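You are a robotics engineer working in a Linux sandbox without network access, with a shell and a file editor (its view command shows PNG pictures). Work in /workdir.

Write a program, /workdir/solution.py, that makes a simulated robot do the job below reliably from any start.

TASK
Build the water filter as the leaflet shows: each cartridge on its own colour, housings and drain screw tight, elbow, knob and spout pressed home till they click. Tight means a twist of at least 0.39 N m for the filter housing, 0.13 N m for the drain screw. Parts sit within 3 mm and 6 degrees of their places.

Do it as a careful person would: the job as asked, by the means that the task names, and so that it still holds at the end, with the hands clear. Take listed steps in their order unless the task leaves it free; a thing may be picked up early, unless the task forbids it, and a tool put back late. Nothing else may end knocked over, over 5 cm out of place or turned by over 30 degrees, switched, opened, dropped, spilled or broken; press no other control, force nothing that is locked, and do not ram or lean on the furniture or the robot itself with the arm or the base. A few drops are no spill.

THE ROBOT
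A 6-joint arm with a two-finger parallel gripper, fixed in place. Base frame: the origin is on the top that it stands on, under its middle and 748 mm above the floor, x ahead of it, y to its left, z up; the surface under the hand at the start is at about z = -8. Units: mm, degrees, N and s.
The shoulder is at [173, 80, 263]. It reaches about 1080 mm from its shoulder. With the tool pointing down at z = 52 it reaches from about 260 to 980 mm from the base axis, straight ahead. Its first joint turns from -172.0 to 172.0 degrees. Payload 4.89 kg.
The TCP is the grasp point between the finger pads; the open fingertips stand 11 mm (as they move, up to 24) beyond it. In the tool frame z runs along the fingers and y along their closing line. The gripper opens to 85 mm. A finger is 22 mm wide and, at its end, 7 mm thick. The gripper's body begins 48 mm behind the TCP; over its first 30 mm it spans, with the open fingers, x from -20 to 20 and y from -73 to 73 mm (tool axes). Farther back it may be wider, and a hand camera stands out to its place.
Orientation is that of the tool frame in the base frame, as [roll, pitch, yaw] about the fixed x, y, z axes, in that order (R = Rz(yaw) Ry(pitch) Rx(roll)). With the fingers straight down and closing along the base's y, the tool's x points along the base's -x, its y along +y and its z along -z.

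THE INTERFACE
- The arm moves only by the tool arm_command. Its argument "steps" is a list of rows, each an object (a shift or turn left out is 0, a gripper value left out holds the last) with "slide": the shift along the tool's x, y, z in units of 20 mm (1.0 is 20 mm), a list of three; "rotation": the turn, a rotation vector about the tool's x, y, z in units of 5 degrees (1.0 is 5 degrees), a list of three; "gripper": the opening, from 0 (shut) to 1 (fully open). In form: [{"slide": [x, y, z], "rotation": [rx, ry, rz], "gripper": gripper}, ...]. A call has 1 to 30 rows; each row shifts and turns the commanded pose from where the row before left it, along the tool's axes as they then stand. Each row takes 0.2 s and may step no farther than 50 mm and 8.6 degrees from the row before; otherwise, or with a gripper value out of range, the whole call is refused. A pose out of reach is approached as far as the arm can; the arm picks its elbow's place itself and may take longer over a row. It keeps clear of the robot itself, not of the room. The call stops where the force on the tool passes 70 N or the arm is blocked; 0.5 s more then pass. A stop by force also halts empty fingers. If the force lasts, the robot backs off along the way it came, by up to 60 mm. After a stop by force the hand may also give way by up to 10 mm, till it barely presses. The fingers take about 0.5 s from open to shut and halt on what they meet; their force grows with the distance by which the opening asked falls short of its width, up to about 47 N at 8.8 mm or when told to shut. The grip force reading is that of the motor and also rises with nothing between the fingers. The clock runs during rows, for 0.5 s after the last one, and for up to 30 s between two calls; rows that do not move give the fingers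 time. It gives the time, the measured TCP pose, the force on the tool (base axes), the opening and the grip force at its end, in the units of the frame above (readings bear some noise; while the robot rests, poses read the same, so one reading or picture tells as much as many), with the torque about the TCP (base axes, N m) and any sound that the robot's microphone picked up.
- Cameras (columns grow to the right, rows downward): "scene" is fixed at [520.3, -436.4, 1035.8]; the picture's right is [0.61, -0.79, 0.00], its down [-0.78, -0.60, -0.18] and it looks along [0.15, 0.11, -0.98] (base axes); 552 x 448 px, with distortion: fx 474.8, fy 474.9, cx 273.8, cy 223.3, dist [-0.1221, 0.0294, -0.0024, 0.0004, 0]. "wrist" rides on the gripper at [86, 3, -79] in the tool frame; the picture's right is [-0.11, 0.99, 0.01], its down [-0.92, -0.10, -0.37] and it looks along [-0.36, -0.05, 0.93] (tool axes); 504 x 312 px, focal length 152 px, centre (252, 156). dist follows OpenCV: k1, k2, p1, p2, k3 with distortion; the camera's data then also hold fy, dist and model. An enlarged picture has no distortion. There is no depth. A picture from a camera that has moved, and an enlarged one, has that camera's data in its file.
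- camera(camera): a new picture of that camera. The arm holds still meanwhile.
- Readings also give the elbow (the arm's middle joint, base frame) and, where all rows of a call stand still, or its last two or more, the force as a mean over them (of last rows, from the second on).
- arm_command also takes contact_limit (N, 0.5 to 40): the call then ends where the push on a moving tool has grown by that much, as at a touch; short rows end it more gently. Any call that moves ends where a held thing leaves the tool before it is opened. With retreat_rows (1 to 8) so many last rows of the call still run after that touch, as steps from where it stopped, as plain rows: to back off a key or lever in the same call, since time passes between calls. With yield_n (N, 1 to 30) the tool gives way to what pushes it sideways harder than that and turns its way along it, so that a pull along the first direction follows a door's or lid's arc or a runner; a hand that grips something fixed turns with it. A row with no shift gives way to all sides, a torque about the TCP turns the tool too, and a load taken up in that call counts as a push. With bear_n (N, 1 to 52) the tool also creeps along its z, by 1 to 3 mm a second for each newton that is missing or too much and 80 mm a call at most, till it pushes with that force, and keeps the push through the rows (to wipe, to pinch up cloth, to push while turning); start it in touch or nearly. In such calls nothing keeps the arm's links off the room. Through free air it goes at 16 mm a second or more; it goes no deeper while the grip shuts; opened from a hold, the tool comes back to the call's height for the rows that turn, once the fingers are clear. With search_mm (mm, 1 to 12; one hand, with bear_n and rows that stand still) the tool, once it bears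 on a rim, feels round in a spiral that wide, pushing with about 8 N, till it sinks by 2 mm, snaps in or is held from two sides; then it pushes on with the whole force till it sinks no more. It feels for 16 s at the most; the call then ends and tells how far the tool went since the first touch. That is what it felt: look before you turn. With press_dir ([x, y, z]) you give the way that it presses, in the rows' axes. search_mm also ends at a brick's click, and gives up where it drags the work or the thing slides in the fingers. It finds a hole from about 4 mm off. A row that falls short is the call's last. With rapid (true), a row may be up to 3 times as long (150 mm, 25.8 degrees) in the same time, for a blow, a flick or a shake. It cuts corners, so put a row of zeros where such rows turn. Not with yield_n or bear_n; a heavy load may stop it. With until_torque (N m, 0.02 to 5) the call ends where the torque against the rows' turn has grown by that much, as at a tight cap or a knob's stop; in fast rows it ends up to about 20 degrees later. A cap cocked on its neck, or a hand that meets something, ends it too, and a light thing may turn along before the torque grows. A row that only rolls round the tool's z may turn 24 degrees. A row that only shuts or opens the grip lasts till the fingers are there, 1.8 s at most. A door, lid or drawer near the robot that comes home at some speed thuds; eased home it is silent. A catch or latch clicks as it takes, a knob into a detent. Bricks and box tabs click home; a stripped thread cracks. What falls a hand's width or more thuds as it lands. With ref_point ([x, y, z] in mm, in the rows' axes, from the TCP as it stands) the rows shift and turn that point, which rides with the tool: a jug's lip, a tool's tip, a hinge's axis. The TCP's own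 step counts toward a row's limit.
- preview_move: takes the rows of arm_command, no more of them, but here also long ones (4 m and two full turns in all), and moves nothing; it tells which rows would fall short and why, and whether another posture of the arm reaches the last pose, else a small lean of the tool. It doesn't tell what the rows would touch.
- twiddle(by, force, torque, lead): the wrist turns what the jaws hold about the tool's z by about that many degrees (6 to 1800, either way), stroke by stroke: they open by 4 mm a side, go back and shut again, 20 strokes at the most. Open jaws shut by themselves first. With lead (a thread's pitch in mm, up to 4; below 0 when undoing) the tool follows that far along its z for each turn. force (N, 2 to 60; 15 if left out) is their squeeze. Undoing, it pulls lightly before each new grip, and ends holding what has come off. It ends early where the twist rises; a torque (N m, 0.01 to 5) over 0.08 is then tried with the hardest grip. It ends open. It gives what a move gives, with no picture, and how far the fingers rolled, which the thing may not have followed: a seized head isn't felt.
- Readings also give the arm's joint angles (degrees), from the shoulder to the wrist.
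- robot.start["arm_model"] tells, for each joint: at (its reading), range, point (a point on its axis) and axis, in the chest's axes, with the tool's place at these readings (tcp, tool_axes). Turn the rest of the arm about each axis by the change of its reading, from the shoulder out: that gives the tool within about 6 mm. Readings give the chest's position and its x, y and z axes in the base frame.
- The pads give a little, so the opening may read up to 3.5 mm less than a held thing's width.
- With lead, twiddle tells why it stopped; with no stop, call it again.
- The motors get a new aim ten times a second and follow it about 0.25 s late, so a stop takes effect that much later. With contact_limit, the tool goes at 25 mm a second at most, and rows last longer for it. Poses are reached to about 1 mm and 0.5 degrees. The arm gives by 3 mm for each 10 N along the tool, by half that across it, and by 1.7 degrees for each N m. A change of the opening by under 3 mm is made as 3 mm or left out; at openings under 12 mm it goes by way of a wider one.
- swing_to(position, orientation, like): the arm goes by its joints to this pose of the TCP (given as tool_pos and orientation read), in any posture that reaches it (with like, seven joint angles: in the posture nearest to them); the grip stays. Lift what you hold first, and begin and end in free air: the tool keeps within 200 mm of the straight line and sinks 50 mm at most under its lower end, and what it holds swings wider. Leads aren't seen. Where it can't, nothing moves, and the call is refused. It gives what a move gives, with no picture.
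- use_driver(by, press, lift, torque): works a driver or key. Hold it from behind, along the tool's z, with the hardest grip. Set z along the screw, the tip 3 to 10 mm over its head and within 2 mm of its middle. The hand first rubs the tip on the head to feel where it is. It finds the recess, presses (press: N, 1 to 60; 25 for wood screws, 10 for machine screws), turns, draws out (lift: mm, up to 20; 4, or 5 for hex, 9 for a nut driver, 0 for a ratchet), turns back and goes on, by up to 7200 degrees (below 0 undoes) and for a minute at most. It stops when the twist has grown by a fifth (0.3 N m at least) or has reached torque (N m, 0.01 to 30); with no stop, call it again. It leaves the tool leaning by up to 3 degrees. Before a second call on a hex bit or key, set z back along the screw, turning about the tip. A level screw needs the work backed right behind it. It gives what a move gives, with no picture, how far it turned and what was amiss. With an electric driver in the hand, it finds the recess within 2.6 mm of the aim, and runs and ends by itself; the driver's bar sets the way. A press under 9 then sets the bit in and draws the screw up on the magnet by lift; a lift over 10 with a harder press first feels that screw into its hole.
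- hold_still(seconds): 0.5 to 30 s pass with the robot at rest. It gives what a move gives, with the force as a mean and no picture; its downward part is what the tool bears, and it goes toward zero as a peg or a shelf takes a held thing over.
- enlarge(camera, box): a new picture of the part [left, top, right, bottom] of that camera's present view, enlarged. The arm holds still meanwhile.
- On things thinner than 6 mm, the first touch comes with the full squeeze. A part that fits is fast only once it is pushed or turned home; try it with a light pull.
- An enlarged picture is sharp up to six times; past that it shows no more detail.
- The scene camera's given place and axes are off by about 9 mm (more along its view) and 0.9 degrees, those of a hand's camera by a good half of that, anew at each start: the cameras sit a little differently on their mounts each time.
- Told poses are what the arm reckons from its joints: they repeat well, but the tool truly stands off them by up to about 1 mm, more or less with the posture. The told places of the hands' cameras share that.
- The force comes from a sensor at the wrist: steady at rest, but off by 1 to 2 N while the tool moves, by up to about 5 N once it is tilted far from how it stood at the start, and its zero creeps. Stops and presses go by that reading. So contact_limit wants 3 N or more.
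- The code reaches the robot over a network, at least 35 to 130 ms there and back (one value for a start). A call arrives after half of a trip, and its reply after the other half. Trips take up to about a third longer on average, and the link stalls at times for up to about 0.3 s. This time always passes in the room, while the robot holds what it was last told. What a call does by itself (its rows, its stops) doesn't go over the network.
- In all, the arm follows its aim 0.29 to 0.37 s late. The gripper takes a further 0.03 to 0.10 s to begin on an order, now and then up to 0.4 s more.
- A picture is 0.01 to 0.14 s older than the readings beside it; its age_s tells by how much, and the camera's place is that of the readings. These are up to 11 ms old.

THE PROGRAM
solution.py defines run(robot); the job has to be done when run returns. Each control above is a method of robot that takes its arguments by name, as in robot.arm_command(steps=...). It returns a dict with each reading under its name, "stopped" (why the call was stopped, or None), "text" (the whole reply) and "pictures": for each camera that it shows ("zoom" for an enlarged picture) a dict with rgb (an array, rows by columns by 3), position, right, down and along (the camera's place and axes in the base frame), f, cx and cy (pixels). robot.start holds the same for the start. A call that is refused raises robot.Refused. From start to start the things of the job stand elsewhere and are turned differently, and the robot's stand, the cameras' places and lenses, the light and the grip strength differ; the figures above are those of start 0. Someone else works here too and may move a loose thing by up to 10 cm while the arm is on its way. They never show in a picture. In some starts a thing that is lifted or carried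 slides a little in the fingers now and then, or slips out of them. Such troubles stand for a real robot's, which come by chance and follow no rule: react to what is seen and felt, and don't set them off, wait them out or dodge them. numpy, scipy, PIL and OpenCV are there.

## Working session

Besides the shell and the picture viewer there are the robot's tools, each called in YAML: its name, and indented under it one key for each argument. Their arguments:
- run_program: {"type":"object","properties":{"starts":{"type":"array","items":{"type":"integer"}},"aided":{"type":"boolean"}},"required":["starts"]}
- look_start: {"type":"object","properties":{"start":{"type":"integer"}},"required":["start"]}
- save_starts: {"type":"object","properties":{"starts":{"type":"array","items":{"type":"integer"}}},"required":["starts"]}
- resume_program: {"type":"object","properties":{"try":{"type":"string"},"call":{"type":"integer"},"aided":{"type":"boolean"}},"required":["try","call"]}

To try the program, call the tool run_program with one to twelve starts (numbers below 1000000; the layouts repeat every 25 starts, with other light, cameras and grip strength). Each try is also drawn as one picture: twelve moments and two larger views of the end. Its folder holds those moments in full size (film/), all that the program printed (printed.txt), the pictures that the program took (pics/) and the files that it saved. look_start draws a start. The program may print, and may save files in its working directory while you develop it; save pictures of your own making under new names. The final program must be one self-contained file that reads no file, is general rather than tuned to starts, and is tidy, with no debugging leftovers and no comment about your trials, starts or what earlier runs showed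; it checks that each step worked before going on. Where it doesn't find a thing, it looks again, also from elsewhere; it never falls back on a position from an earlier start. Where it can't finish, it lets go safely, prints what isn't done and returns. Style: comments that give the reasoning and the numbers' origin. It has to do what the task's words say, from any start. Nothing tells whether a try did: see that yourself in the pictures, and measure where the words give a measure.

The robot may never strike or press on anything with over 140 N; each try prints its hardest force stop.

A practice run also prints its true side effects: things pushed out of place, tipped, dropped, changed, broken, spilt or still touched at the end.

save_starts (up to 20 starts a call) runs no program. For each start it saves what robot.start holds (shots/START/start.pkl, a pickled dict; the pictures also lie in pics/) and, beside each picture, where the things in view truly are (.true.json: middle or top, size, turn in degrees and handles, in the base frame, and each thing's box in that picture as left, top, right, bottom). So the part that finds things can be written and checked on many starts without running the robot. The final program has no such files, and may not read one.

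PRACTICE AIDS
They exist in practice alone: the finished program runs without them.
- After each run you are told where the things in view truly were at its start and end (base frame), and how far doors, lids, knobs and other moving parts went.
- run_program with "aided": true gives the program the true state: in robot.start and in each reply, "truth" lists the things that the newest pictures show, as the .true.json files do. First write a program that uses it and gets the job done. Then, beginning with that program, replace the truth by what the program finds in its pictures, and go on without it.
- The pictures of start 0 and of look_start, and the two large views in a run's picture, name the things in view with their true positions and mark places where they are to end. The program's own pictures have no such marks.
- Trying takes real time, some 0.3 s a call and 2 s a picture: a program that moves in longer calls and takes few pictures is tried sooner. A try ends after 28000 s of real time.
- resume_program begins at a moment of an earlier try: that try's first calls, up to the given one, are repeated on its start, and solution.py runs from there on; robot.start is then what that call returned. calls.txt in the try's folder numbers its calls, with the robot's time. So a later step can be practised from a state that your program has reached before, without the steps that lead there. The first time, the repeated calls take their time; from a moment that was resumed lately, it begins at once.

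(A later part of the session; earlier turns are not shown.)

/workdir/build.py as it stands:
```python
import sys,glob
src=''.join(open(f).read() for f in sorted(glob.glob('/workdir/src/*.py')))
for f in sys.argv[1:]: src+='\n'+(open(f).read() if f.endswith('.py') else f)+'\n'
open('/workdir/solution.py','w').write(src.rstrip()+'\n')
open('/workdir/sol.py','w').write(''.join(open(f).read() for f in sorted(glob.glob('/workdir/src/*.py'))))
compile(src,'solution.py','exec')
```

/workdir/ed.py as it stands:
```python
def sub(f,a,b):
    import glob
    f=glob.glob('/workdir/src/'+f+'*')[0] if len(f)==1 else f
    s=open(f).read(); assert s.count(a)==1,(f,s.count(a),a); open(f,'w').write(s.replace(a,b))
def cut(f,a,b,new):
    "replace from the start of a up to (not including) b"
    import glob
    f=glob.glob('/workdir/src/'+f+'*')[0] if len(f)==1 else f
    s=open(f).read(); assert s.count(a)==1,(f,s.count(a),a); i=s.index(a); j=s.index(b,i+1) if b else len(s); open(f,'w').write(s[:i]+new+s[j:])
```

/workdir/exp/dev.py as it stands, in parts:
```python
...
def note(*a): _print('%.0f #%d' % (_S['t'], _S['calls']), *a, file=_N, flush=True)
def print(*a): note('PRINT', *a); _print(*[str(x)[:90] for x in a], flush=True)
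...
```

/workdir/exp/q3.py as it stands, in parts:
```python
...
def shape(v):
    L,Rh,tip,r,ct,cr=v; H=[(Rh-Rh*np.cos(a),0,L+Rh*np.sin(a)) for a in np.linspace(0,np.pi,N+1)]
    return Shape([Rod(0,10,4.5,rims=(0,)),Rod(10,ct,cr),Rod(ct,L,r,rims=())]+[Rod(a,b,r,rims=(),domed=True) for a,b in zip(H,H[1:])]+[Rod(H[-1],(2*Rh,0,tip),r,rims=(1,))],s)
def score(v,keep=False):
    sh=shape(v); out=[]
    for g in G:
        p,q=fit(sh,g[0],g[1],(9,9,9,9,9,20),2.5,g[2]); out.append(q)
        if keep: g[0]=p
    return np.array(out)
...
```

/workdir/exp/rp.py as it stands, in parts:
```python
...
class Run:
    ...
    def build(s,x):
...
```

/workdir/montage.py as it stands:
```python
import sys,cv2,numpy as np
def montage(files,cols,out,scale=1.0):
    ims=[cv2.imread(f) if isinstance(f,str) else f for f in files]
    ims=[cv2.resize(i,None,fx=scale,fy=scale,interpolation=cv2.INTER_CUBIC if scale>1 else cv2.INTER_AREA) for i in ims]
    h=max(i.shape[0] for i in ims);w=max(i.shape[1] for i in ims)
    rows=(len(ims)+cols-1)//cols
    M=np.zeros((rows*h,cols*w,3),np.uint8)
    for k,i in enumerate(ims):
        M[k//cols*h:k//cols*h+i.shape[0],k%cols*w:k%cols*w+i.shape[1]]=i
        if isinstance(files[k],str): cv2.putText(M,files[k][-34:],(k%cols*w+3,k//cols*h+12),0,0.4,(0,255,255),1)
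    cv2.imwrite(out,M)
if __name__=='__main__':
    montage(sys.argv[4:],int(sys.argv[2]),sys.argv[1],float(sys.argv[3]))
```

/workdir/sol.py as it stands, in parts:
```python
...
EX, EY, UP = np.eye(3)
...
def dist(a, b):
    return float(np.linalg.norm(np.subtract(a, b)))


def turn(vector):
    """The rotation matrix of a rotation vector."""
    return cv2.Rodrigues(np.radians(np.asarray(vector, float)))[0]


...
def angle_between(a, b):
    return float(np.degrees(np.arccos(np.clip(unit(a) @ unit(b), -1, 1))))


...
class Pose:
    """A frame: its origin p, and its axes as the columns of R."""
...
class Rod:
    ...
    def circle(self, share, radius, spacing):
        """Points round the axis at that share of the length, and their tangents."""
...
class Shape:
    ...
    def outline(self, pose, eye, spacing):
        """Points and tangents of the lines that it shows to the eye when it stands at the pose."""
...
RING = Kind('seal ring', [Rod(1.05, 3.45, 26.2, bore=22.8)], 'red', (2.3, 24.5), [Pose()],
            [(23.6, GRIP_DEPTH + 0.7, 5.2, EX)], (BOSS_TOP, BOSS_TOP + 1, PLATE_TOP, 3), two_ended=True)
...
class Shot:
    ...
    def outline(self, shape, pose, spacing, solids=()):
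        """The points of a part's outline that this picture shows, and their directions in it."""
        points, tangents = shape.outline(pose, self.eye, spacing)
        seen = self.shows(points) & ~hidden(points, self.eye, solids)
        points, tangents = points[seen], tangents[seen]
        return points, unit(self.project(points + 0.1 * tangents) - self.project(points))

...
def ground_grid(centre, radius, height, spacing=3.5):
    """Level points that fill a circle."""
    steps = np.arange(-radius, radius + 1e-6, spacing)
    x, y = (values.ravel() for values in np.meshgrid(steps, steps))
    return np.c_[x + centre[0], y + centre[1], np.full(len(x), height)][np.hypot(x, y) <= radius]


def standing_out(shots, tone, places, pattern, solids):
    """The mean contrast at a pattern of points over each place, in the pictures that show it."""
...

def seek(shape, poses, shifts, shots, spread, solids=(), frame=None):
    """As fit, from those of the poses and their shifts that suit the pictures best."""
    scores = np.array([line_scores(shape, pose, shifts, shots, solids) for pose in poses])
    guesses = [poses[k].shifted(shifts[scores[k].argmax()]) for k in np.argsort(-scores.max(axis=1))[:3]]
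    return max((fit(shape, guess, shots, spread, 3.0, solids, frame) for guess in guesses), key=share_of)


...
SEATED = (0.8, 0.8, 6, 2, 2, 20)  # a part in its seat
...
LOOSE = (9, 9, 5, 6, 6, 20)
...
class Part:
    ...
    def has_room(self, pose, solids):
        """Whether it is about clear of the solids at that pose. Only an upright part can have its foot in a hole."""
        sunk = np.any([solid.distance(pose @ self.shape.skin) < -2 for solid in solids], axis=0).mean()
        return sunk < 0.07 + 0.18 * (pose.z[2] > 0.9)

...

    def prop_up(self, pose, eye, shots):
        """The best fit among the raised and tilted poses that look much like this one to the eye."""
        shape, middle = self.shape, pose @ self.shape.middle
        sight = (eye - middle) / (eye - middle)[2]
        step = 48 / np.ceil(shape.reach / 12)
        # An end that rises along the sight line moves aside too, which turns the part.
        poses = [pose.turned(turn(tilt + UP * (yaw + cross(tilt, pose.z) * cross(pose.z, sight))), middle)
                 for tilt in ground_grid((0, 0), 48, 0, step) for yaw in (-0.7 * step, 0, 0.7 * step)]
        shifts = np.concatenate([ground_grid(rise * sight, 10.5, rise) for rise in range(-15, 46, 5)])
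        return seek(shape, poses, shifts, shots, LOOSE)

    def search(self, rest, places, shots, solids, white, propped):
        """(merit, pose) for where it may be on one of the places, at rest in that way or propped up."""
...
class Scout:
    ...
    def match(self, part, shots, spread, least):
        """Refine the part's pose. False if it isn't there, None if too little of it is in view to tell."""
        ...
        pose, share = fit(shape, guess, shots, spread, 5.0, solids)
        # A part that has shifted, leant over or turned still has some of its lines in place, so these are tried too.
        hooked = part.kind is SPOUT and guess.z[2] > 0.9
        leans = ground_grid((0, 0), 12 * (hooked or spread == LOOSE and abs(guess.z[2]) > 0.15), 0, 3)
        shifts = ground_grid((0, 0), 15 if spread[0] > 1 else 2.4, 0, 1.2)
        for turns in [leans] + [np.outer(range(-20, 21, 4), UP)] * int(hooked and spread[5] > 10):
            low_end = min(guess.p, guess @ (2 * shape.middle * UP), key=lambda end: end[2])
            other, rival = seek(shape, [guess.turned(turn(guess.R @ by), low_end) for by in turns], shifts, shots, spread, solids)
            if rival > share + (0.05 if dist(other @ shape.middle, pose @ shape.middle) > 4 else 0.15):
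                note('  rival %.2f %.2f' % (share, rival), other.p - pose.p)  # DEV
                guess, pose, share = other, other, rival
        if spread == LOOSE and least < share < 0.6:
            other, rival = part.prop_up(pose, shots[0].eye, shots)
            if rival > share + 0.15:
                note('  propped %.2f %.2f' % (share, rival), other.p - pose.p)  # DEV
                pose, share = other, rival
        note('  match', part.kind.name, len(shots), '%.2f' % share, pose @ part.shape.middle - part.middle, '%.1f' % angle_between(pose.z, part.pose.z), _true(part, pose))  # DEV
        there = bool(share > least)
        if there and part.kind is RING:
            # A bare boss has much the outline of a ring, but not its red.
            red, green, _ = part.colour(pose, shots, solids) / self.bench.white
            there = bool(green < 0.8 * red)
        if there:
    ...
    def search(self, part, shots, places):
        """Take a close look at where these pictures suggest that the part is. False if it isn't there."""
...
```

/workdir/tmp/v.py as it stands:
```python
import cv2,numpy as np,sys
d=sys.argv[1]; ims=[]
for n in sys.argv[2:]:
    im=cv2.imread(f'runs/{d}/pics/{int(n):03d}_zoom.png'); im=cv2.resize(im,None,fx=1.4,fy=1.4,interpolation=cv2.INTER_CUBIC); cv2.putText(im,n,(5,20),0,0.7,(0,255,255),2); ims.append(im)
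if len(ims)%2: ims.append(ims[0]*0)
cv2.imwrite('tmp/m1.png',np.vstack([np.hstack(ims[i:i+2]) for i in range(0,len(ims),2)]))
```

View /workdir/tmp/m1.png

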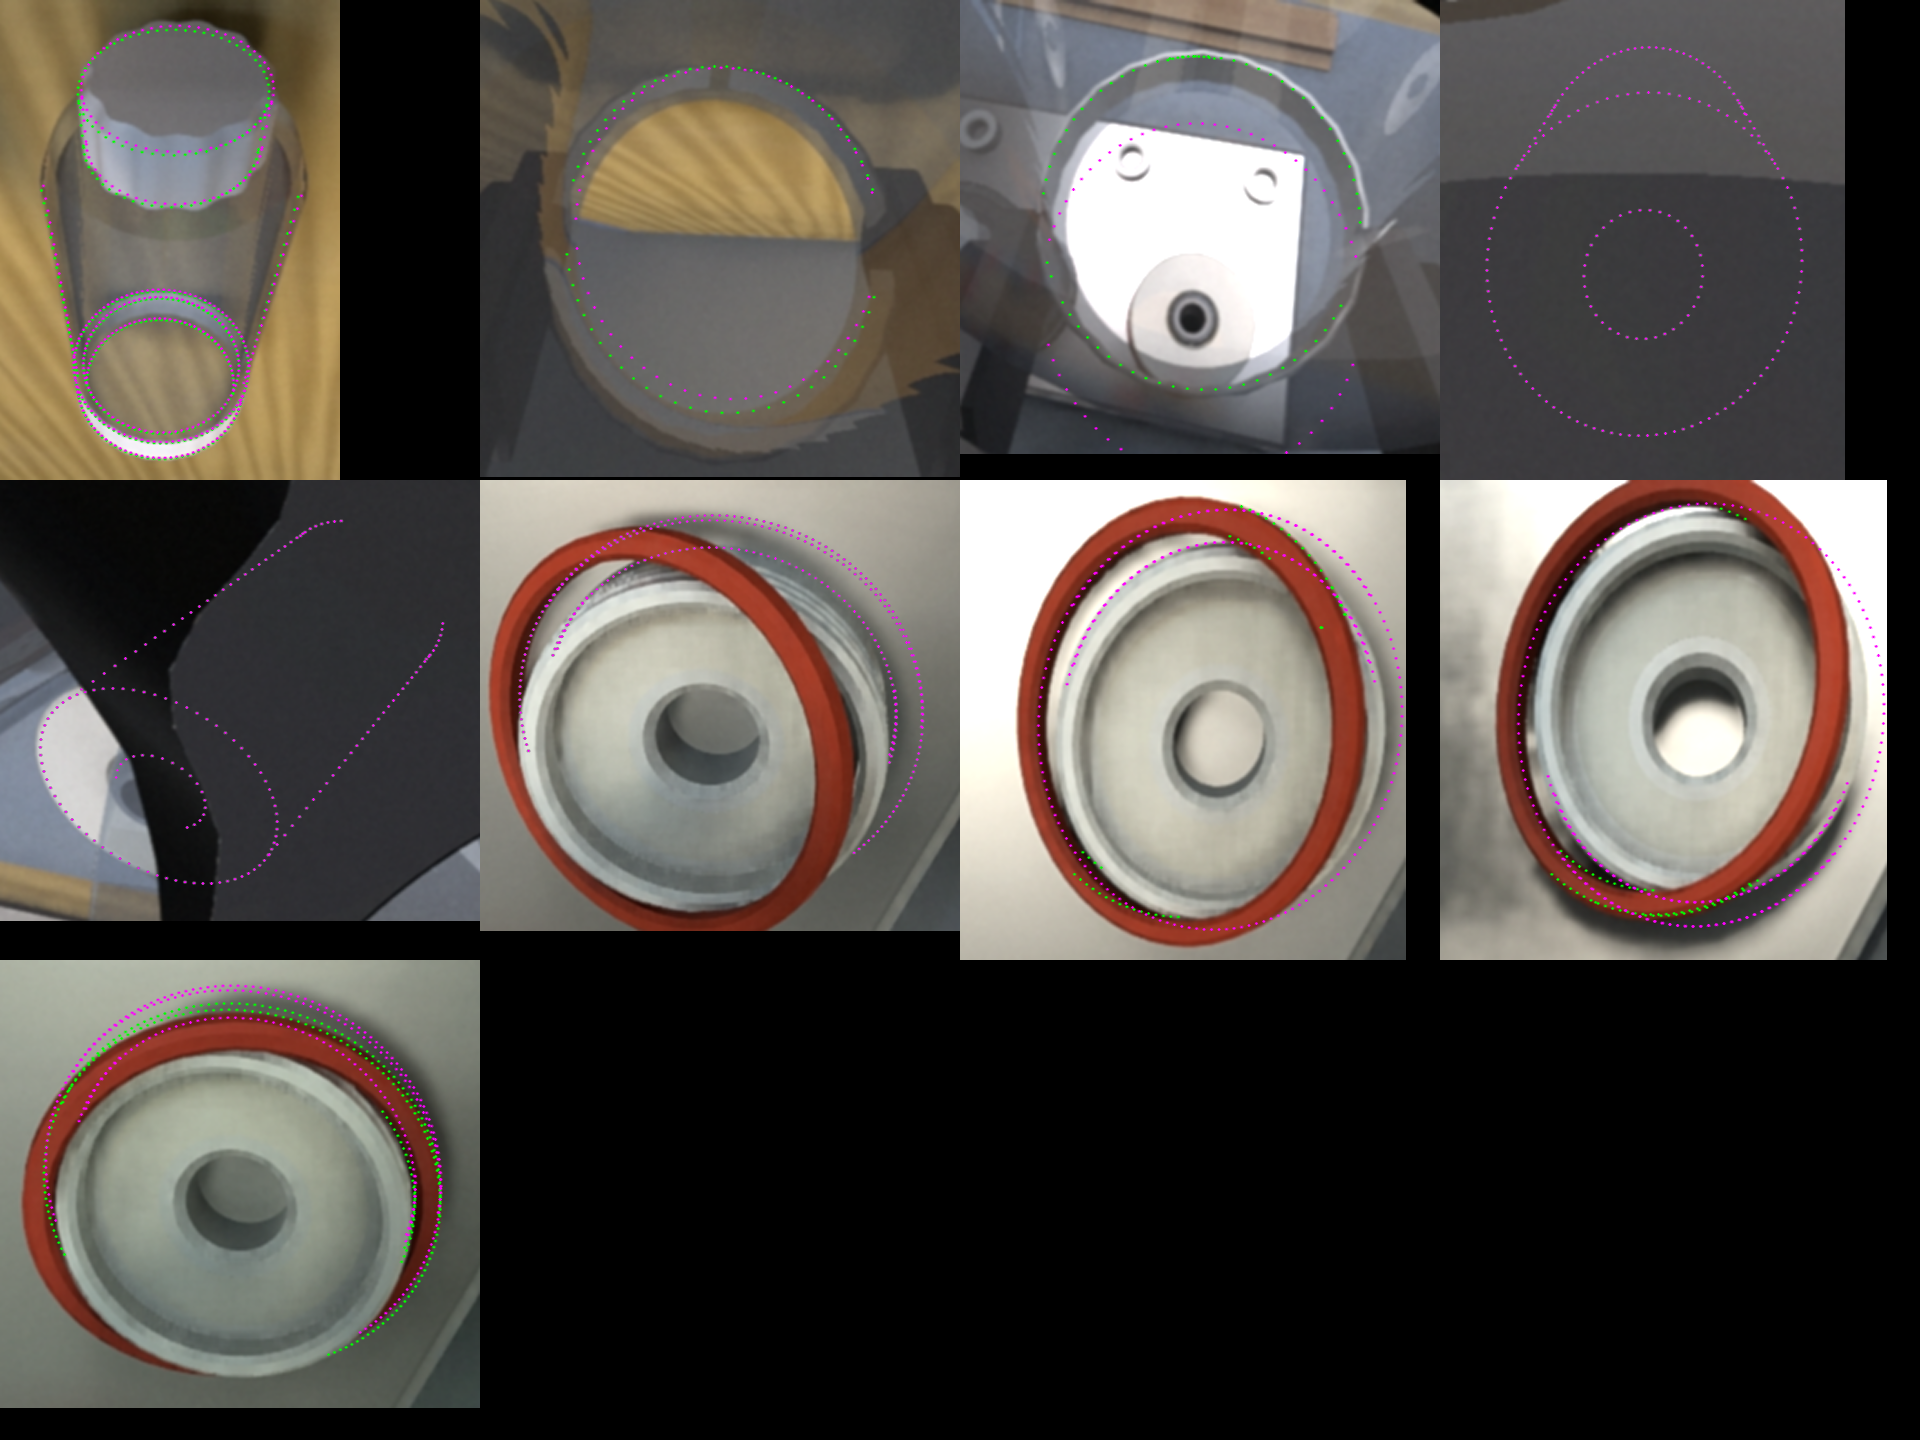

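```bash
cd /workdir && python3 - <<'EOF'
import glob,re
n=0
for f in sorted(glob.glob('runs/0[23]*/notes.txt')):
    L=open(f).read().split('\n')
    for i,l in enumerate(L):
        if ' down ' in l:
            j=next((j for j in range(i+1,min(i+4,len(L))) if 'match seal ring' in L[j]),None)
            if j:
                n+=1
                m=re.search(r'ring \d (\S+) .*tilt (\d+)',L[j])
                if m and (int(m.group(2))>2 or float(m.group(1))<0.76):
                    print(f); print('\n'.join(x[:170] for x in L[i-4:j+6] if 'base' not in x and 'guide' not in x and 'sits' not in x))
print(n)
EOF
```

```text
runs/022_start212/notes.txt
119 #93   in hand 0.87 0.87 aside 0.3 [ 0.5 -0.3 -0.3] [ 0.   0.5 -0.1] TRUE[ 0.9 -0.3  0.2] tilt 1 TRUE[ 1.4 -0.3 -0.1] tilt 1
122 #98   over [-0.6 -0.7  2.1]
124 #99   down [-0.4 -0.4 -1.3] [ 0.1 -0.3  0. ] stopped in row 4: the force on the tool 
127 #102   match seal ring 1 0.79 [ 0.4 -0.2  3.7] 0.7 TRUE[ 0.7 -0.7  5.3] tilt 13
127 #102   proud 3.7
139 #108   tamped [ 0.8 -0.2  6.7] [-0.1 -0.1  0.4]
runs/022_start212/notes.txt
165 #122   in hand 0.85 0.86 aside 0.4 [ 0.5 -0.3 -0.6] [ 0.3  0.5 -0.1] TRUE[ 0.3 -0.2  0.7] tilt 1 TRUE[ 0.9 -0.1  0.1] tilt 1
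168 #127   over [-0.6  0.3  2.4]
170 #128   down [-0.7  0.2 -0.9] [ 0.7 -0.4  0.7] stopped in row 4: the force on the tool 
174 #131   match seal ring 1 0.78 [ 0.4 -0.2  4.1] 0.2 TRUE[ 0.7 -0.5  3.9] tilt 11
174 #131   proud 4.1
186 #137   tamped [ 0.6 -0.3 -0.5] [-0.5  0.2  4. ]
runs/024_start219/notes.txt
141 #110   in hand 0.93 0.93 aside 0.3 [ 0.3  0.3 -0.2] [-0.1  0.6  0.1] TRUE[ 0.6 -0.2 -0.1] tilt 1 TRUE[ 0.7 -0.5 -0.3] tilt 1
144 #115   over [0.1 0.2 1.4] -0.4
145 #116   down [ 0.4  0.  -1.5] [0.2 0.3 0.3] stopped in row 3: the force on the tool 
149 #119   rival 0.46 0.77 [ 1.7 -1.  -0. ]
149 #119   match seal ring 1 0.77 [ 2.5 -1.1  0.6] 0.3 TRUE[-2.7  0.9  8.7] tilt 12
149 #119   proud 0.6
149 #119 PART 3 core tube 76.0
149 #119   plan az 135 tilt 0 -> az 150 tilt -0 cost 1 2 [ 695.8 -247.8   20.3]
runs/024_start220/notes.txt
96 #76   in hand 0.94 0.93 aside 0.1 [ 0.1  0.1 -0.2] [-0.   0.4  0. ] TRUE[ 0.8 -0.5  0.1] tilt 0 TRUE[ 0.9 -0.6 -0.1] tilt 0
99 #81   over [0.3 0.5 2. ] 0.3
100 #82   down [ 0.4  0.7 -0.3] [-0.7 -0.4  0. ] stopped in row 4: the force on the tool 
104 #85   match seal ring 1 0.76 [ 0.4 -0.6  3.6] 0.3 TRUE[-0.2 -0.2  6.8] tilt 15
104 #85   proud 3.6
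115 #91   tamped [ 1.  -1.  12.4] [-0.2 -0.4  0.2]
runs/030_start219/notes.txt
116 #91   in hand 0.86 0.85 aside 0.4 [ 0.4 -0.  -0.7] [-0.   0.4 -0.1] TRUE[ 0.1  0.1 -0.4] tilt 1 TRUE[ 0.4 -0.1 -1.1] tilt 1
119 #96   over [0.3 0.6 2. ] -0.1
120 #97   down [-0.6  0.7 -1. ] [0.1 0.  0.1] stopped in row 4: the force on the tool 
124 #100   match seal ring 1 0.80 [-0.4 -0.1  3.5] 2.4 TRUE[-0.4  0.5  1.8] tilt 11
124 #100   proud 3.5
135 #106   tamped [-0.4  0.1 -0.8] [-0.8  0.6  3.3]
runs/030_start222/notes.txt
211 #121   in hand 0.92 0.94 aside 0.9 [-0.8 -0.2 -0.1] [ 0.3  0.1 -0.2] TRUE[ 1.6 -0.1 -0.6] tilt 0 TRUE[ 0.8  0.3 -0.7] tilt 0
214 #126   over [ 0.2 -0.7  1.5] -0.2
216 #127   down [ 0.4 -0.1 -1.1] [-0.3  0.5  0.5] stopped in row 3: the force on the tool 
219 #130   match seal ring 1 0.50 [ 0.3 -1.8 -0. ] 0.4 TRUE[-2.8 -4.5 12.4] tilt 27
224 #136   rival 0.54 0.81 [-2.7 -5.1 -1.7]
224 #136   match seal ring 2 0.81 [-3.  -6.  -3.2] 8.8 TRUE[ 0.7  0.7 15.6] tilt 27
224 #136 PRINT seal ring: no way to grip it
runs/030_start223/notes.txt
235 #135   in hand 0.93 0.93 aside 0.5 [-0.3  0.1 -0.2] [ 0.2 -0.  -0. ] TRUE[-0.4 -0.4 -0.1] tilt 0 TRUE[-0.7 -0.4 -0.3] tilt 0
239 #140   over [ 0.1 -0.6  1.8] 0.6
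240 #141   down [ 0.1 -0.6 -1.7] [-1.6  0.3  3.9] False
244 #144   match seal ring 1 0.42 [ 0.4 -0.7  4.6] 2.2 TRUE[ 72.2 -50.7  -4.5] tilt 0
248 #150   rival 0.43 0.66 [0.4 2.3 1.8]
248 #150   match seal ring 2 0.66 [ 0.4  2.5 -2.3] 12.3 TRUE[ 72.3 -53.7   2.4] tilt 0
257 #157     HEARD thud
257 #159   candidate seal ring 0.33 [ 776.8 -135.1   -6.2] 0.9974434656164298
runs/030_start223/notes.txt
341 #224   in hand 0.69 0.76 aside 1.1 [-1.3  0.   0.4] [-0.4 -1.2 -0.3] TRUE[ 1.4 -0.1  0.9] tilt 6 TRUE[0.1 0.1 1.4] tilt 6
344 #229   over [ 0.4 -0.3  2.2] 1.0
346 #230   down [ 0.5 -0.3  1.1] [-1.2 -0.4  0.9] stopped in row 4: the force on the tool 
349 #233   rival 0.39 0.61 [ 2.2 -0.1  2.9]
349 #233   match seal ring 1 0.61 [ 3.3 -0.1  2.6] 4.5 TRUE[-3.5 -0.1  6.5] tilt 15
349 #233   proud 2.6
360 #239   tamped [-1.1  0.4  8.8] [-1.9  0.4  0.6]
runs/030_start224/notes.txt
150 #112   in hand 0.91 0.91 aside 0.4 [-0.3  0.3 -0.2] [-0.1  0.3 -0.1] TRUE[ 0.1  0.3 -0.2] tilt 0 TRUE[-0.3  0.1 -0.4] tilt 0
154 #117   over [0.5 0.3 2.3] 0.3
155 #118   down [ 0.5  0.2 -1.8] [-0.1  0.   1.1] stopped in row 4: the force on the tool 
159 #121   match seal ring 1 0.63 [ 1.5 -0.8  1.2] 4.3 TRUE[-1.2  0.9  8.7] tilt 15
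159 #121   proud 1.2
159 #121 PART 3 core tube 76.0
159 #121   plan az 135 tilt -20 -> az 135 tilt -20 cost 2 3 [ 745.  -357.4   28.5]
72
```

```bash
cd /workdir && for f in runs/0[23]*/notes.txt; do grep -h -A4 "tamped" $f | grep -v "sits\|PART\|plan" | cut -c1-150; done; sed -n '/PART 2/,/PART 3/p' runs/030_start223/notes.txt | cut -c1-180; cat exp/v.py
```

```text
139 #108   tamped [ 0.8 -0.2  6.7] [-0.1 -0.1  0.4]
143 #112   match seal ring 1 0.92 [0.2 0.1 0.8] 0.3 TRUE[ 0.8 -0.6 -0.8] tilt 0
143 #112   proud 0.8
--
186 #137   tamped [ 0.6 -0.3 -0.5] [-0.5  0.2  4. ]
188 #139   slow way out
192 #141   match seal ring 1 0.92 [0.8 0.6 0.6] 0.2 TRUE[ 0.1 -1.1 -0.5] tilt 0
115 #91   tamped [ 1.  -1.  12.4] [-0.2 -0.4  0.2]
119 #95   match seal ring 1 0.86 [0.2 1.2 2.1] 1.8 TRUE[-0.  -1.4  6.4] tilt 12
119 #95   proud 2.1
--
129 #101   tamped [ 0.1  0.4 -0.7] [-1.3  0.3  3.5]
133 #105   match seal ring 1 0.93 [0.3 0.2 0.8] 0.3 TRUE[ 0.9 -0.4 -0.4] tilt 0
133 #105   proud 0.8
135 #106   tamped [-0.4  0.1 -0.8] [-0.8  0.6  3.3]
137 #108   slow way out
141 #110   match seal ring 1 0.90 [0.4 0.4 0.8] 0.2 TRUE[-0.1 -0.2 -0.5] tilt 0
360 #239   tamped [-1.1  0.4  8.8] [-1.9  0.4  0.6]
364 #243   match seal ring 1 0.68 [0.7 0.  8.3] 4.6 TRUE[-0.9 -0.7 -0.1] tilt 13
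364 #243   proud 8.3
--
376 #249   tamped [-0.4 -0.3 -0.9] [-1.9 -1.2  2.2]
378 #251   slow way out
382 #253   match seal ring 1 0.92 [ 0.  -0.5  0.1] 3.0 TRUE[-0.9  0.1  0.1] tilt 0
214 #125 PART 2 seal ring -76.0
214 #125   plan az 135 tilt 0 -> az 165 tilt 0 cost 8 13 [642.4 -75.5  46.5]
220 #127   match seal ring 1 0.96 [-0.   0.4  0.2] 0.1 TRUE[-0.1  0.1 -0.1] tilt 0
229 #131   gripped 5.6 6.1 [-0.6  0.   0.8] 61.5
229 #132   match seal ring 1 0.94 [-0.1  0.2  0.1] 0.1 TRUE[-0.1 -0.2 -0.1] tilt 0
231 #133   weight 0.5
235 #135   in hand 0.93 0.93 aside 0.5 [-0.3  0.1 -0.2] [ 0.2 -0.  -0. ] TRUE[-0.4 -0.4 -0.1] tilt 0 TRUE[-0.7 -0.4 -0.3] tilt 0
235 #136   base 0.63 [ 0.1 -0.3  0. ] 0.01 [ 700.2 -149.8   -4.1]
235 #137   guide 0.57 [-0.2  0.2  0. ]
239 #140   over [ 0.1 -0.6  1.8] 0.6
240 #141   down [ 0.1 -0.6 -1.7] [-1.6  0.3  3.9] False
244 #144   match seal ring 1 0.42 [ 0.4 -0.7  4.6] 2.2 TRUE[ 72.2 -50.7  -4.5] tilt 0
244 #146   base 0.74 [-0.1 -0.1  0. ] 0.02 [ 699.9 -149.7   -4.1]
248 #150   rival 0.43 0.66 [0.4 2.3 1.8]
248 #150   match seal ring 2 0.66 [ 0.4  2.5 -2.3] 12.3 TRUE[ 72.3 -53.7   2.4] tilt 0
257 #157     HEARD thud
257 #159   candidate seal ring 0.33 [ 776.8 -135.1   -6.2] 0.9974434656164298
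281 #163   rival 0.15 0.61 [-9.6 -5.7  5. ]
281 #163   match seal ring 2 0.61 [-11.1 -11.    0.5] 12.4 TRUE[-50.7  19.2  35.7] tilt 0
300 #203   candidate seal ring 0.49 [ 536.7 -255.2   11. ] 0.9999998068025913
310 #207   rival 0.45 0.52 [-0.4 -5.1  1.8]
310 #207   propped 0.52 0.98 [  2.7   2.1 -10.1]
310 #207   match seal ring 2 0.98 [  4.2  -6.  -10.6] 4.2 TRUE[-0.8  0.2 -0.3] tilt 4
310 #207   sits [  22.3 -210.2  -48.8] lean 4.2 yaw 0.0
310 #214   plan az 197 tilt 0 -> az 165 tilt 4 cost 6 11 [642.2 -75.8  46.5]
325 #216   match seal ring 1 0.98 [-0.3 -0.   0.1] 0.2 TRUE[-0.6  0.2 -0.4] tilt 4
335 #220   gripped 4.8 6.1 [-1.9  1.3  4.5] 60.9
335 #221   match seal ring 1 0.76 [1.6 0.  0.1] 4.7 TRUE[-0.1  0.2  1.4] tilt 8
337 #222   weight 1.2
341 #224   in hand 0.69 0.76 aside 1.1 [-1.3  0.   0.4] [-0.4 -1.2 -0.3] TRUE[ 1.4 -0.1  0.9] tilt 6 TRUE[0.1 0.1 1.4] tilt 6
341 #225   base 0.65 [ 0.2 -0.2  0. ] 0.04 [ 700.1 -149.9   -4.1]
341 #226   guide 0.60 [-0.3  0.2  0. ]
344 #229   over [ 0.4 -0.3  2.2] 1.0
346 #230   down [ 0.5 -0.3  1.1] [-1.2 -0.4  0.9] stopped in row 4: the force on the tool 
349 #233   rival 0.39 0.61 [ 2.2 -0.1  2.9]
349 #233   match seal ring 1 0.61 [ 3.3 -0.1  2.6] 4.5 TRUE[-3.5 -0.1  6.5] tilt 15
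349 #233   sits [  2.8   1.8 -16.7] lean 4.5 yaw 0.0
349 #233   sits [  2.8   1.8 -16.7] lean 4.5 yaw 0.0
349 #233   proud 2.6
352 #235   base 0.74 [0.1 0.4 0. ] 0.00 [ 699.9 -149.3   -4.1]
360 #239   tamped [-1.1  0.4  8.8] [-1.9  0.4  0.6]
364 #243   match seal ring 1 0.68 [0.7 0.  8.3] 4.6 TRUE[-0.9 -0.7 -0.1] tilt 13
364 #243   sits [  0.5   0.4 -11. ] lean 4.6 yaw 0.0
364 #243   sits [  0.5   0.4 -11. ] lean 4.6 yaw 0.0
364 #243   proud 8.3
368 #245   base 0.73 [-0.3 -0.1 -0. ] 0.11 [ 699.6 -149.5   -4.1]
376 #249   tamped [-0.4 -0.3 -0.9] [-1.9 -1.2  2.2]
378 #251   slow way out
382 #253   match seal ring 1 0.92 [ 0.  -0.5  0.1] 3.0 TRUE[-0.9  0.1  0.1] tilt 0
382 #253   sits [  0.3  -0.4 -19.3] lean 3.0 yaw 0.0
382 #253   sits [  0.3  -0.4 -19.3] lean 3.0 yaw 0.0
382 #253   proud 0.1
382 #253 PART 3 core tube 76.0
"v.py run call call ... -> tmp/m1.png with the zoom pictures taken at these calls"
import cv2,numpy as np,sys,glob
def bycall(d):
    F=sorted(glob.glob(f'/workdir/runs/{d}/pics/*_zoom.png'),key=lambda f:int(f.split('/')[-1].split('_')[0]))
    C=[int(l.split()[0]) for l in open(f'/workdir/runs/{d}/calls.txt') if 'enlarge' in l]
    return dict(zip(C,F))
if __name__=='__main__':
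    M=bycall(sys.argv[1]); ims=[]
    for n in sys.argv[2:]:
        n=min(M,key=lambda c:abs(c-int(n))); im=cv2.imread(M[n]); cv2.putText(im,str(n),(5,20),0,0.6,(0,255,255),2); ims.append(im)
    k=2 if len(ims)<5 else 3
    while len(ims)%k: ims.append(ims[0]*0)
    cv2.imwrite('tmp/m1.png',np.vstack([np.hstack(ims[i:i+k]) for i in range(0,len(ims),k)]))
```

```bash
cd /workdir && rm -f tmp/m1.png; sed -n '141,158p' runs/030_start223/calls.txt; python3 exp/v.py 030_start223 135 137 144 145 146 148 150 152 153
```

```text
141 240.1 s arm_command
142 241.4 s arm_command
143 243.6 s arm_command
144 243.8 s enlarge
145 244.0 s enlarge
146 244.1 s enlarge
147 246.0 s arm_command
148 246.1 s enlarge
149 248.1 s arm_command
150 248.2 s enlarge
151 250.5 s arm_command
152 250.6 s enlarge
153 250.8 s enlarge
154 253.3 s arm_command
155 253.4 s enlarge
156 253.5 s enlarge
157 256.6 s arm_command
158 256.7 s enlarge
```

View /workdir/tmp/m1.png

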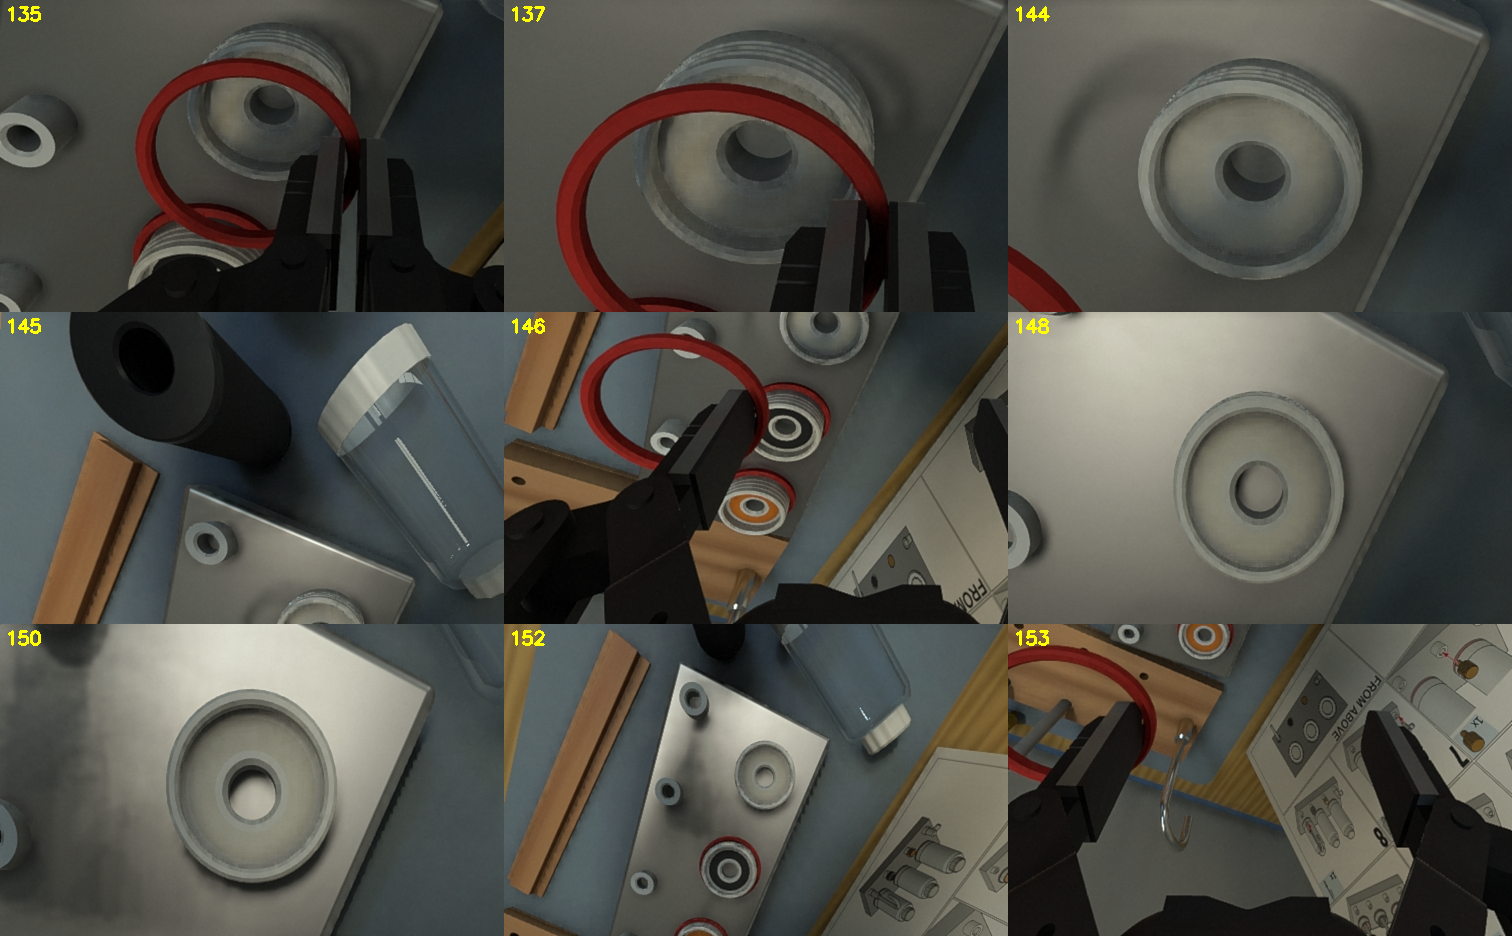

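```bash
cd /workdir && export OMP_NUM_THREADS=1 OPENBLAS_NUM_THREADS=1 && cat > tmp/p4.py <<'EOF'
from ed import *
cut('d','def seek(','    guesses = [poses[k]','''def red_scores(shape, pose, shifts, shots, solids):
    """The same for a ring, by how red it would be: a bare boss has much the same outline."""
    ring = shape.rods[0]
    return standing_out(shots, 'red', shifts, pose @ ring.circle(0.5, (ring.radii[0] + ring.bore) / 2, 7)[0], ())


def seek(shape, poses, shifts, shots, spread, solids=(), frame=None, score=line_scores):
    """As fit, from those of the poses and their shifts that suit the pictures best."""
    scores = np.array([score(shape, pose, shifts, shots, solids) for pose in poses])
''')
cut('e','    def prop_up(','        shape, middle = self.shape, pose @','''    def prop_up(self, pose, eye, shots, solids=()):
        """The best fit among the raised and tilted poses that look much like this one to the eye."""
        if self.kind is RING:
            poses = [Pose(pose.p, turn(tilt)) for tilt in ground_grid((0, 0), 42, 0, 6)]
            shifts = np.concatenate([ground_grid((0, 0), 12, rise, 2) for rise in range(-12, 25, 3)])
            return seek(self.shape, poses, shifts, shots, LOOSE, solids, score=red_scores)
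''')
sub('e','return seek(shape, poses, shifts, shots, LOOSE)','return seek(shape, poses, shifts, shots, LOOSE, solids)')
sub('e','0.18 * (pose.z[2] > 0.9)','0.18 * (pose.z[2] > 0.9 and self.kind is not RING)')
cut('h','''        if spread == LOOSE and least''','''                note('  propped''','''        if spread in (SEATED, LOOSE) if part.kind is RING else spread == LOOSE and least < share < 0.6:
            other, rival = part.prop_up(pose, shots[0].eye, shots, solids)
            note('    tried %.2f %.2f' % (share, rival), other.p - pose.p, angle_between(other.z, UP), part.has_room(other, solids))  # DEV
            if rival > share + (0.04 if part.kind is RING else 0.15) and part.has_room(other, solids):
''')
sub('h','''> 4 else 0.15):''','''> 4 else 0.15) and (
                    part.has_room(other, solids) or not part.has_room(pose, solids)):''')
EOF
python3 - < tmp/p4.py && python3 build.py exp/dev.py; cat > exp/r6.py <<'EOF'
"all ring matches after release"
from rp import *
import re,time
def one(name):
    R=Run(name); out=[]; L=[]; sol.note=lambda *a:L.append(a); N=open(R.d+'/notes.txt').read()
    for x in R.states:
        if x['name']=='match' and x['parts'][x['args'][0][1]][0]=='seal ring' and x['args'][2][1] in (SEATED,LOOSE):
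            f,args,_=R.build(x); p=args[0]; m0=p.middle; t=time.time(); L.clear()
            m=re.search(r'#%d   match \D+ \d (\S+) \[([^\]]*)\] (\S+) (?:TRUE\[([^\]]*)\] tilt (\d+))?'%x['call'],N)
            old=m0+np.array(m.group(2).split(),float); tr=old+np.array((m.group(4) or '0 0 0').split(),float)
            r=f.match(*args)
            if r is None: continue
            T=[l for l in L if 'tried' in l[0]][0]
            if not r or int(m.group(5) or 0)>2 or dist(tr,p.middle)>1.8 or any('propped' in l[0] for l in L): out.append('%s #%d %s %s err %s lean %.0f true %s | %s %s %.0f %s %.1fs'%(name,x['call'],r,L[-1][3],tr-p.middle,angle_between(p.pose.z,UP),m.group(5),*T,time.time()-t))
    return out
if __name__=='__main__':
    from multiprocessing import Pool
    for o in Pool(2).imap(one,sys.argv[1:]):
        if o: print(*o,sep='\n')
EOF
timeout 570 python3 exp/r6.py $(cd runs; ls -d 024_* 022_* 030_*)
```

```text
022_start210 #86 True 0.89 err [ 1.   0.3 -1.5] lean 0 true 0 |     tried 0.89 0.90 [-0.2  0.  -0.3] 2 True 0.3s
022_start210 #105 True 0.91 err [ 1.2  0.9 -1.4] lean 0 true 0 |     tried 0.91 0.74 [-0.7  0.2  8.4] 24 True 0.3s
022_start211 #76 True 0.89 err [-0.9 -1.2 -1.5] lean 1 true 0 |     tried 0.89 0.90 [-0.2  0.1 -0.8] 3 True 0.4s
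022_start211 #95 True 0.90 err [-0.8 -1.5 -1.5] lean 0 true 0 |     tried 0.90 0.70 [ 0.3 -0.6 -0.5] 34 False 0.4s
022_start212 #102 True 0.79 err [ 0.7 -0.7  5.3] lean 1 true 13 |     tried 0.79 0.87 [-0.2  0.5  4.9] 41 False 0.3s
022_start212 #131 True 0.79 err [ 0.7 -0.5  3.9] lean 0 true 11 |     tried 0.79 0.86 [0.1 0.2 4.7] 40 False 0.3s
024_start211 #76 True 0.91 err [ 0.1 -1.2 -1.4] lean 1 true 0 |     tried 0.86 0.91 [-0.2  0.  -0.2] 1 True 0.4s
024_start219 #119 True 0.77 err [-2.2  0.6  7.4] lean 1 true 12 |     tried 0.77 0.77 [-1.2  0.5  7.5] 7 True 0.3s
024_start220 #85 True 0.76 err [-0.2 -0.2  6.8] lean 0 true 15 |     tried 0.76 0.85 [-0.1  0.4  6.3] 40 False 0.3s
024_start220 #95 True 0.86 err [-0.  -1.4  6.4] lean 2 true 12 |     tried 0.86 0.85 [ 0.1 -1.5  6.9] 12 True 0.3s
024_start220 #124 True 0.91 err [ 0.8 -0.5 -0. ] lean 4 true 0 |     tried 0.81 0.91 [ 0.2 -0.1  0. ] 4 True 0.3s
024_start223 #120 False 0.38 err [ 72.6 -51.4   0.2] lean 0 true 0 |     tried 0.38 0.37 [ 4.   9.2 11.4] 36 False 0.3s
024_start223 #125 False 0.62 err [ 72.6 -51.4   0.2] lean 0 true 0 |     tried 0.62 0.37 [4.4 8.1 8.5] 38 False 0.8s
024_start223 #138 True 0.88 err [-0.2 -0.5  2. ] lean 5 true 0 |     tried 0.88 0.89 [0.2 0.2 0.8] 5 False 0.8s
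024_start223 #148 True 0.82 err [-0.4  0.4  2.5] lean 2 true 0 |     tried 0.82 0.87 [-0.4  1.6 -1.4] 8 False 0.8s
030_start211 #95 True 0.92 err [-1.  -1.8 -1.4] lean 0 true 0 |     tried 0.92 0.72 [ 0.5 -0.7 -0.6] 35 False 0.3s
030_start211 #114 True 0.89 err [ 0.2 -1.9 -1.4] lean 0 true 0 |     tried 0.89 0.69 [-0.9  0.5 10. ] 22 True 0.3s
030_start219 #100 True 0.80 err [-0.4  0.5  1.8] lean 2 true 11 |     tried 0.80 0.75 [-0.4 -0.   5.6] 20 True 0.3s
030_start222 #130 True 0.94 err [ 0.1  0.5 -0.9] lean 27 true 27 |     tried 0.50 0.94 [-2.5 -4.  13.6] 27 True 0.4s
030_start222 #136 True 0.90 err [ 0.1  0.4 -0.6] lean 26 true 27 |     tried 0.54 0.90 [-2.  -4.2 14.7] 26 True 1.0s
030_start222 #138 True 0.76 err [0.4 0.1 1.8] lean 24 true 27 |     tried 0.48 0.76 [-2.2 -5.3 13. ] 24 True 0.3s
030_start223 #87 True 0.98 err [-0.6  0.4 -0.2] lean 17 true 17 |     tried 0.57 0.98 [-2.7 -3.  -3.7] 17 True 1.1s
030_start223 #144 False 0.42 err [ 72.6 -51.4   0.1] lean 0 true 0 |     tried 0.42 0.32 [4.  9.3 0.8] 33 False 0.3s
030_start223 #150 False 0.66 err [ 72.7 -51.2   0.1] lean 0 true 0 |     tried 0.66 0.34 [4.8 5.8 7.4] 37 False 0.9s
030_start223 #163 False 0.15 err [-61.8   8.2  36.2] lean 4 true 0 |     tried 0.15 0.33 [-11.2  -2.   21.8] 16 False 0.8s
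030_start223 #207 True 0.98 err [-0.8  0.2 -0.3] lean 4 true 4 |     tried 0.52 0.98 [  2.7   2.1 -10.1] 4 True 1.2s
030_start223 #233 True 0.93 err [-0.5 -0.4 -1.3] lean 15 true 15 |     tried 0.61 0.93 [-3.5  0.5  7.9] 15 True 0.3s
030_start223 #243 True 0.86 err [-0.4 -0.2 -2.1] lean 12 true 13 |     tried 0.68 0.86 [-0.8 -0.6  2. ] 12 True 0.3s
030_start224 #83 True 0.90 err [ 0.3  0.1 -0.5] lean 3 true 0 |     tried 0.83 0.90 [-0.2  0.1 -0.4] 3 True 0.3s
030_start224 #121 True 0.84 err [ 0.2 -0.4 -0.9] lean 15 true 15 |     tried 0.63 0.84 [-2.   1.   9.6] 15 True 0.3s
030_start226 #122 True 0.92 err [ 1.1  1.3 -0.9] lean 3 true 0 |     tried 0.92 0.73 [ 0.3 -0.2  1.4] 33 False 0.3s
```

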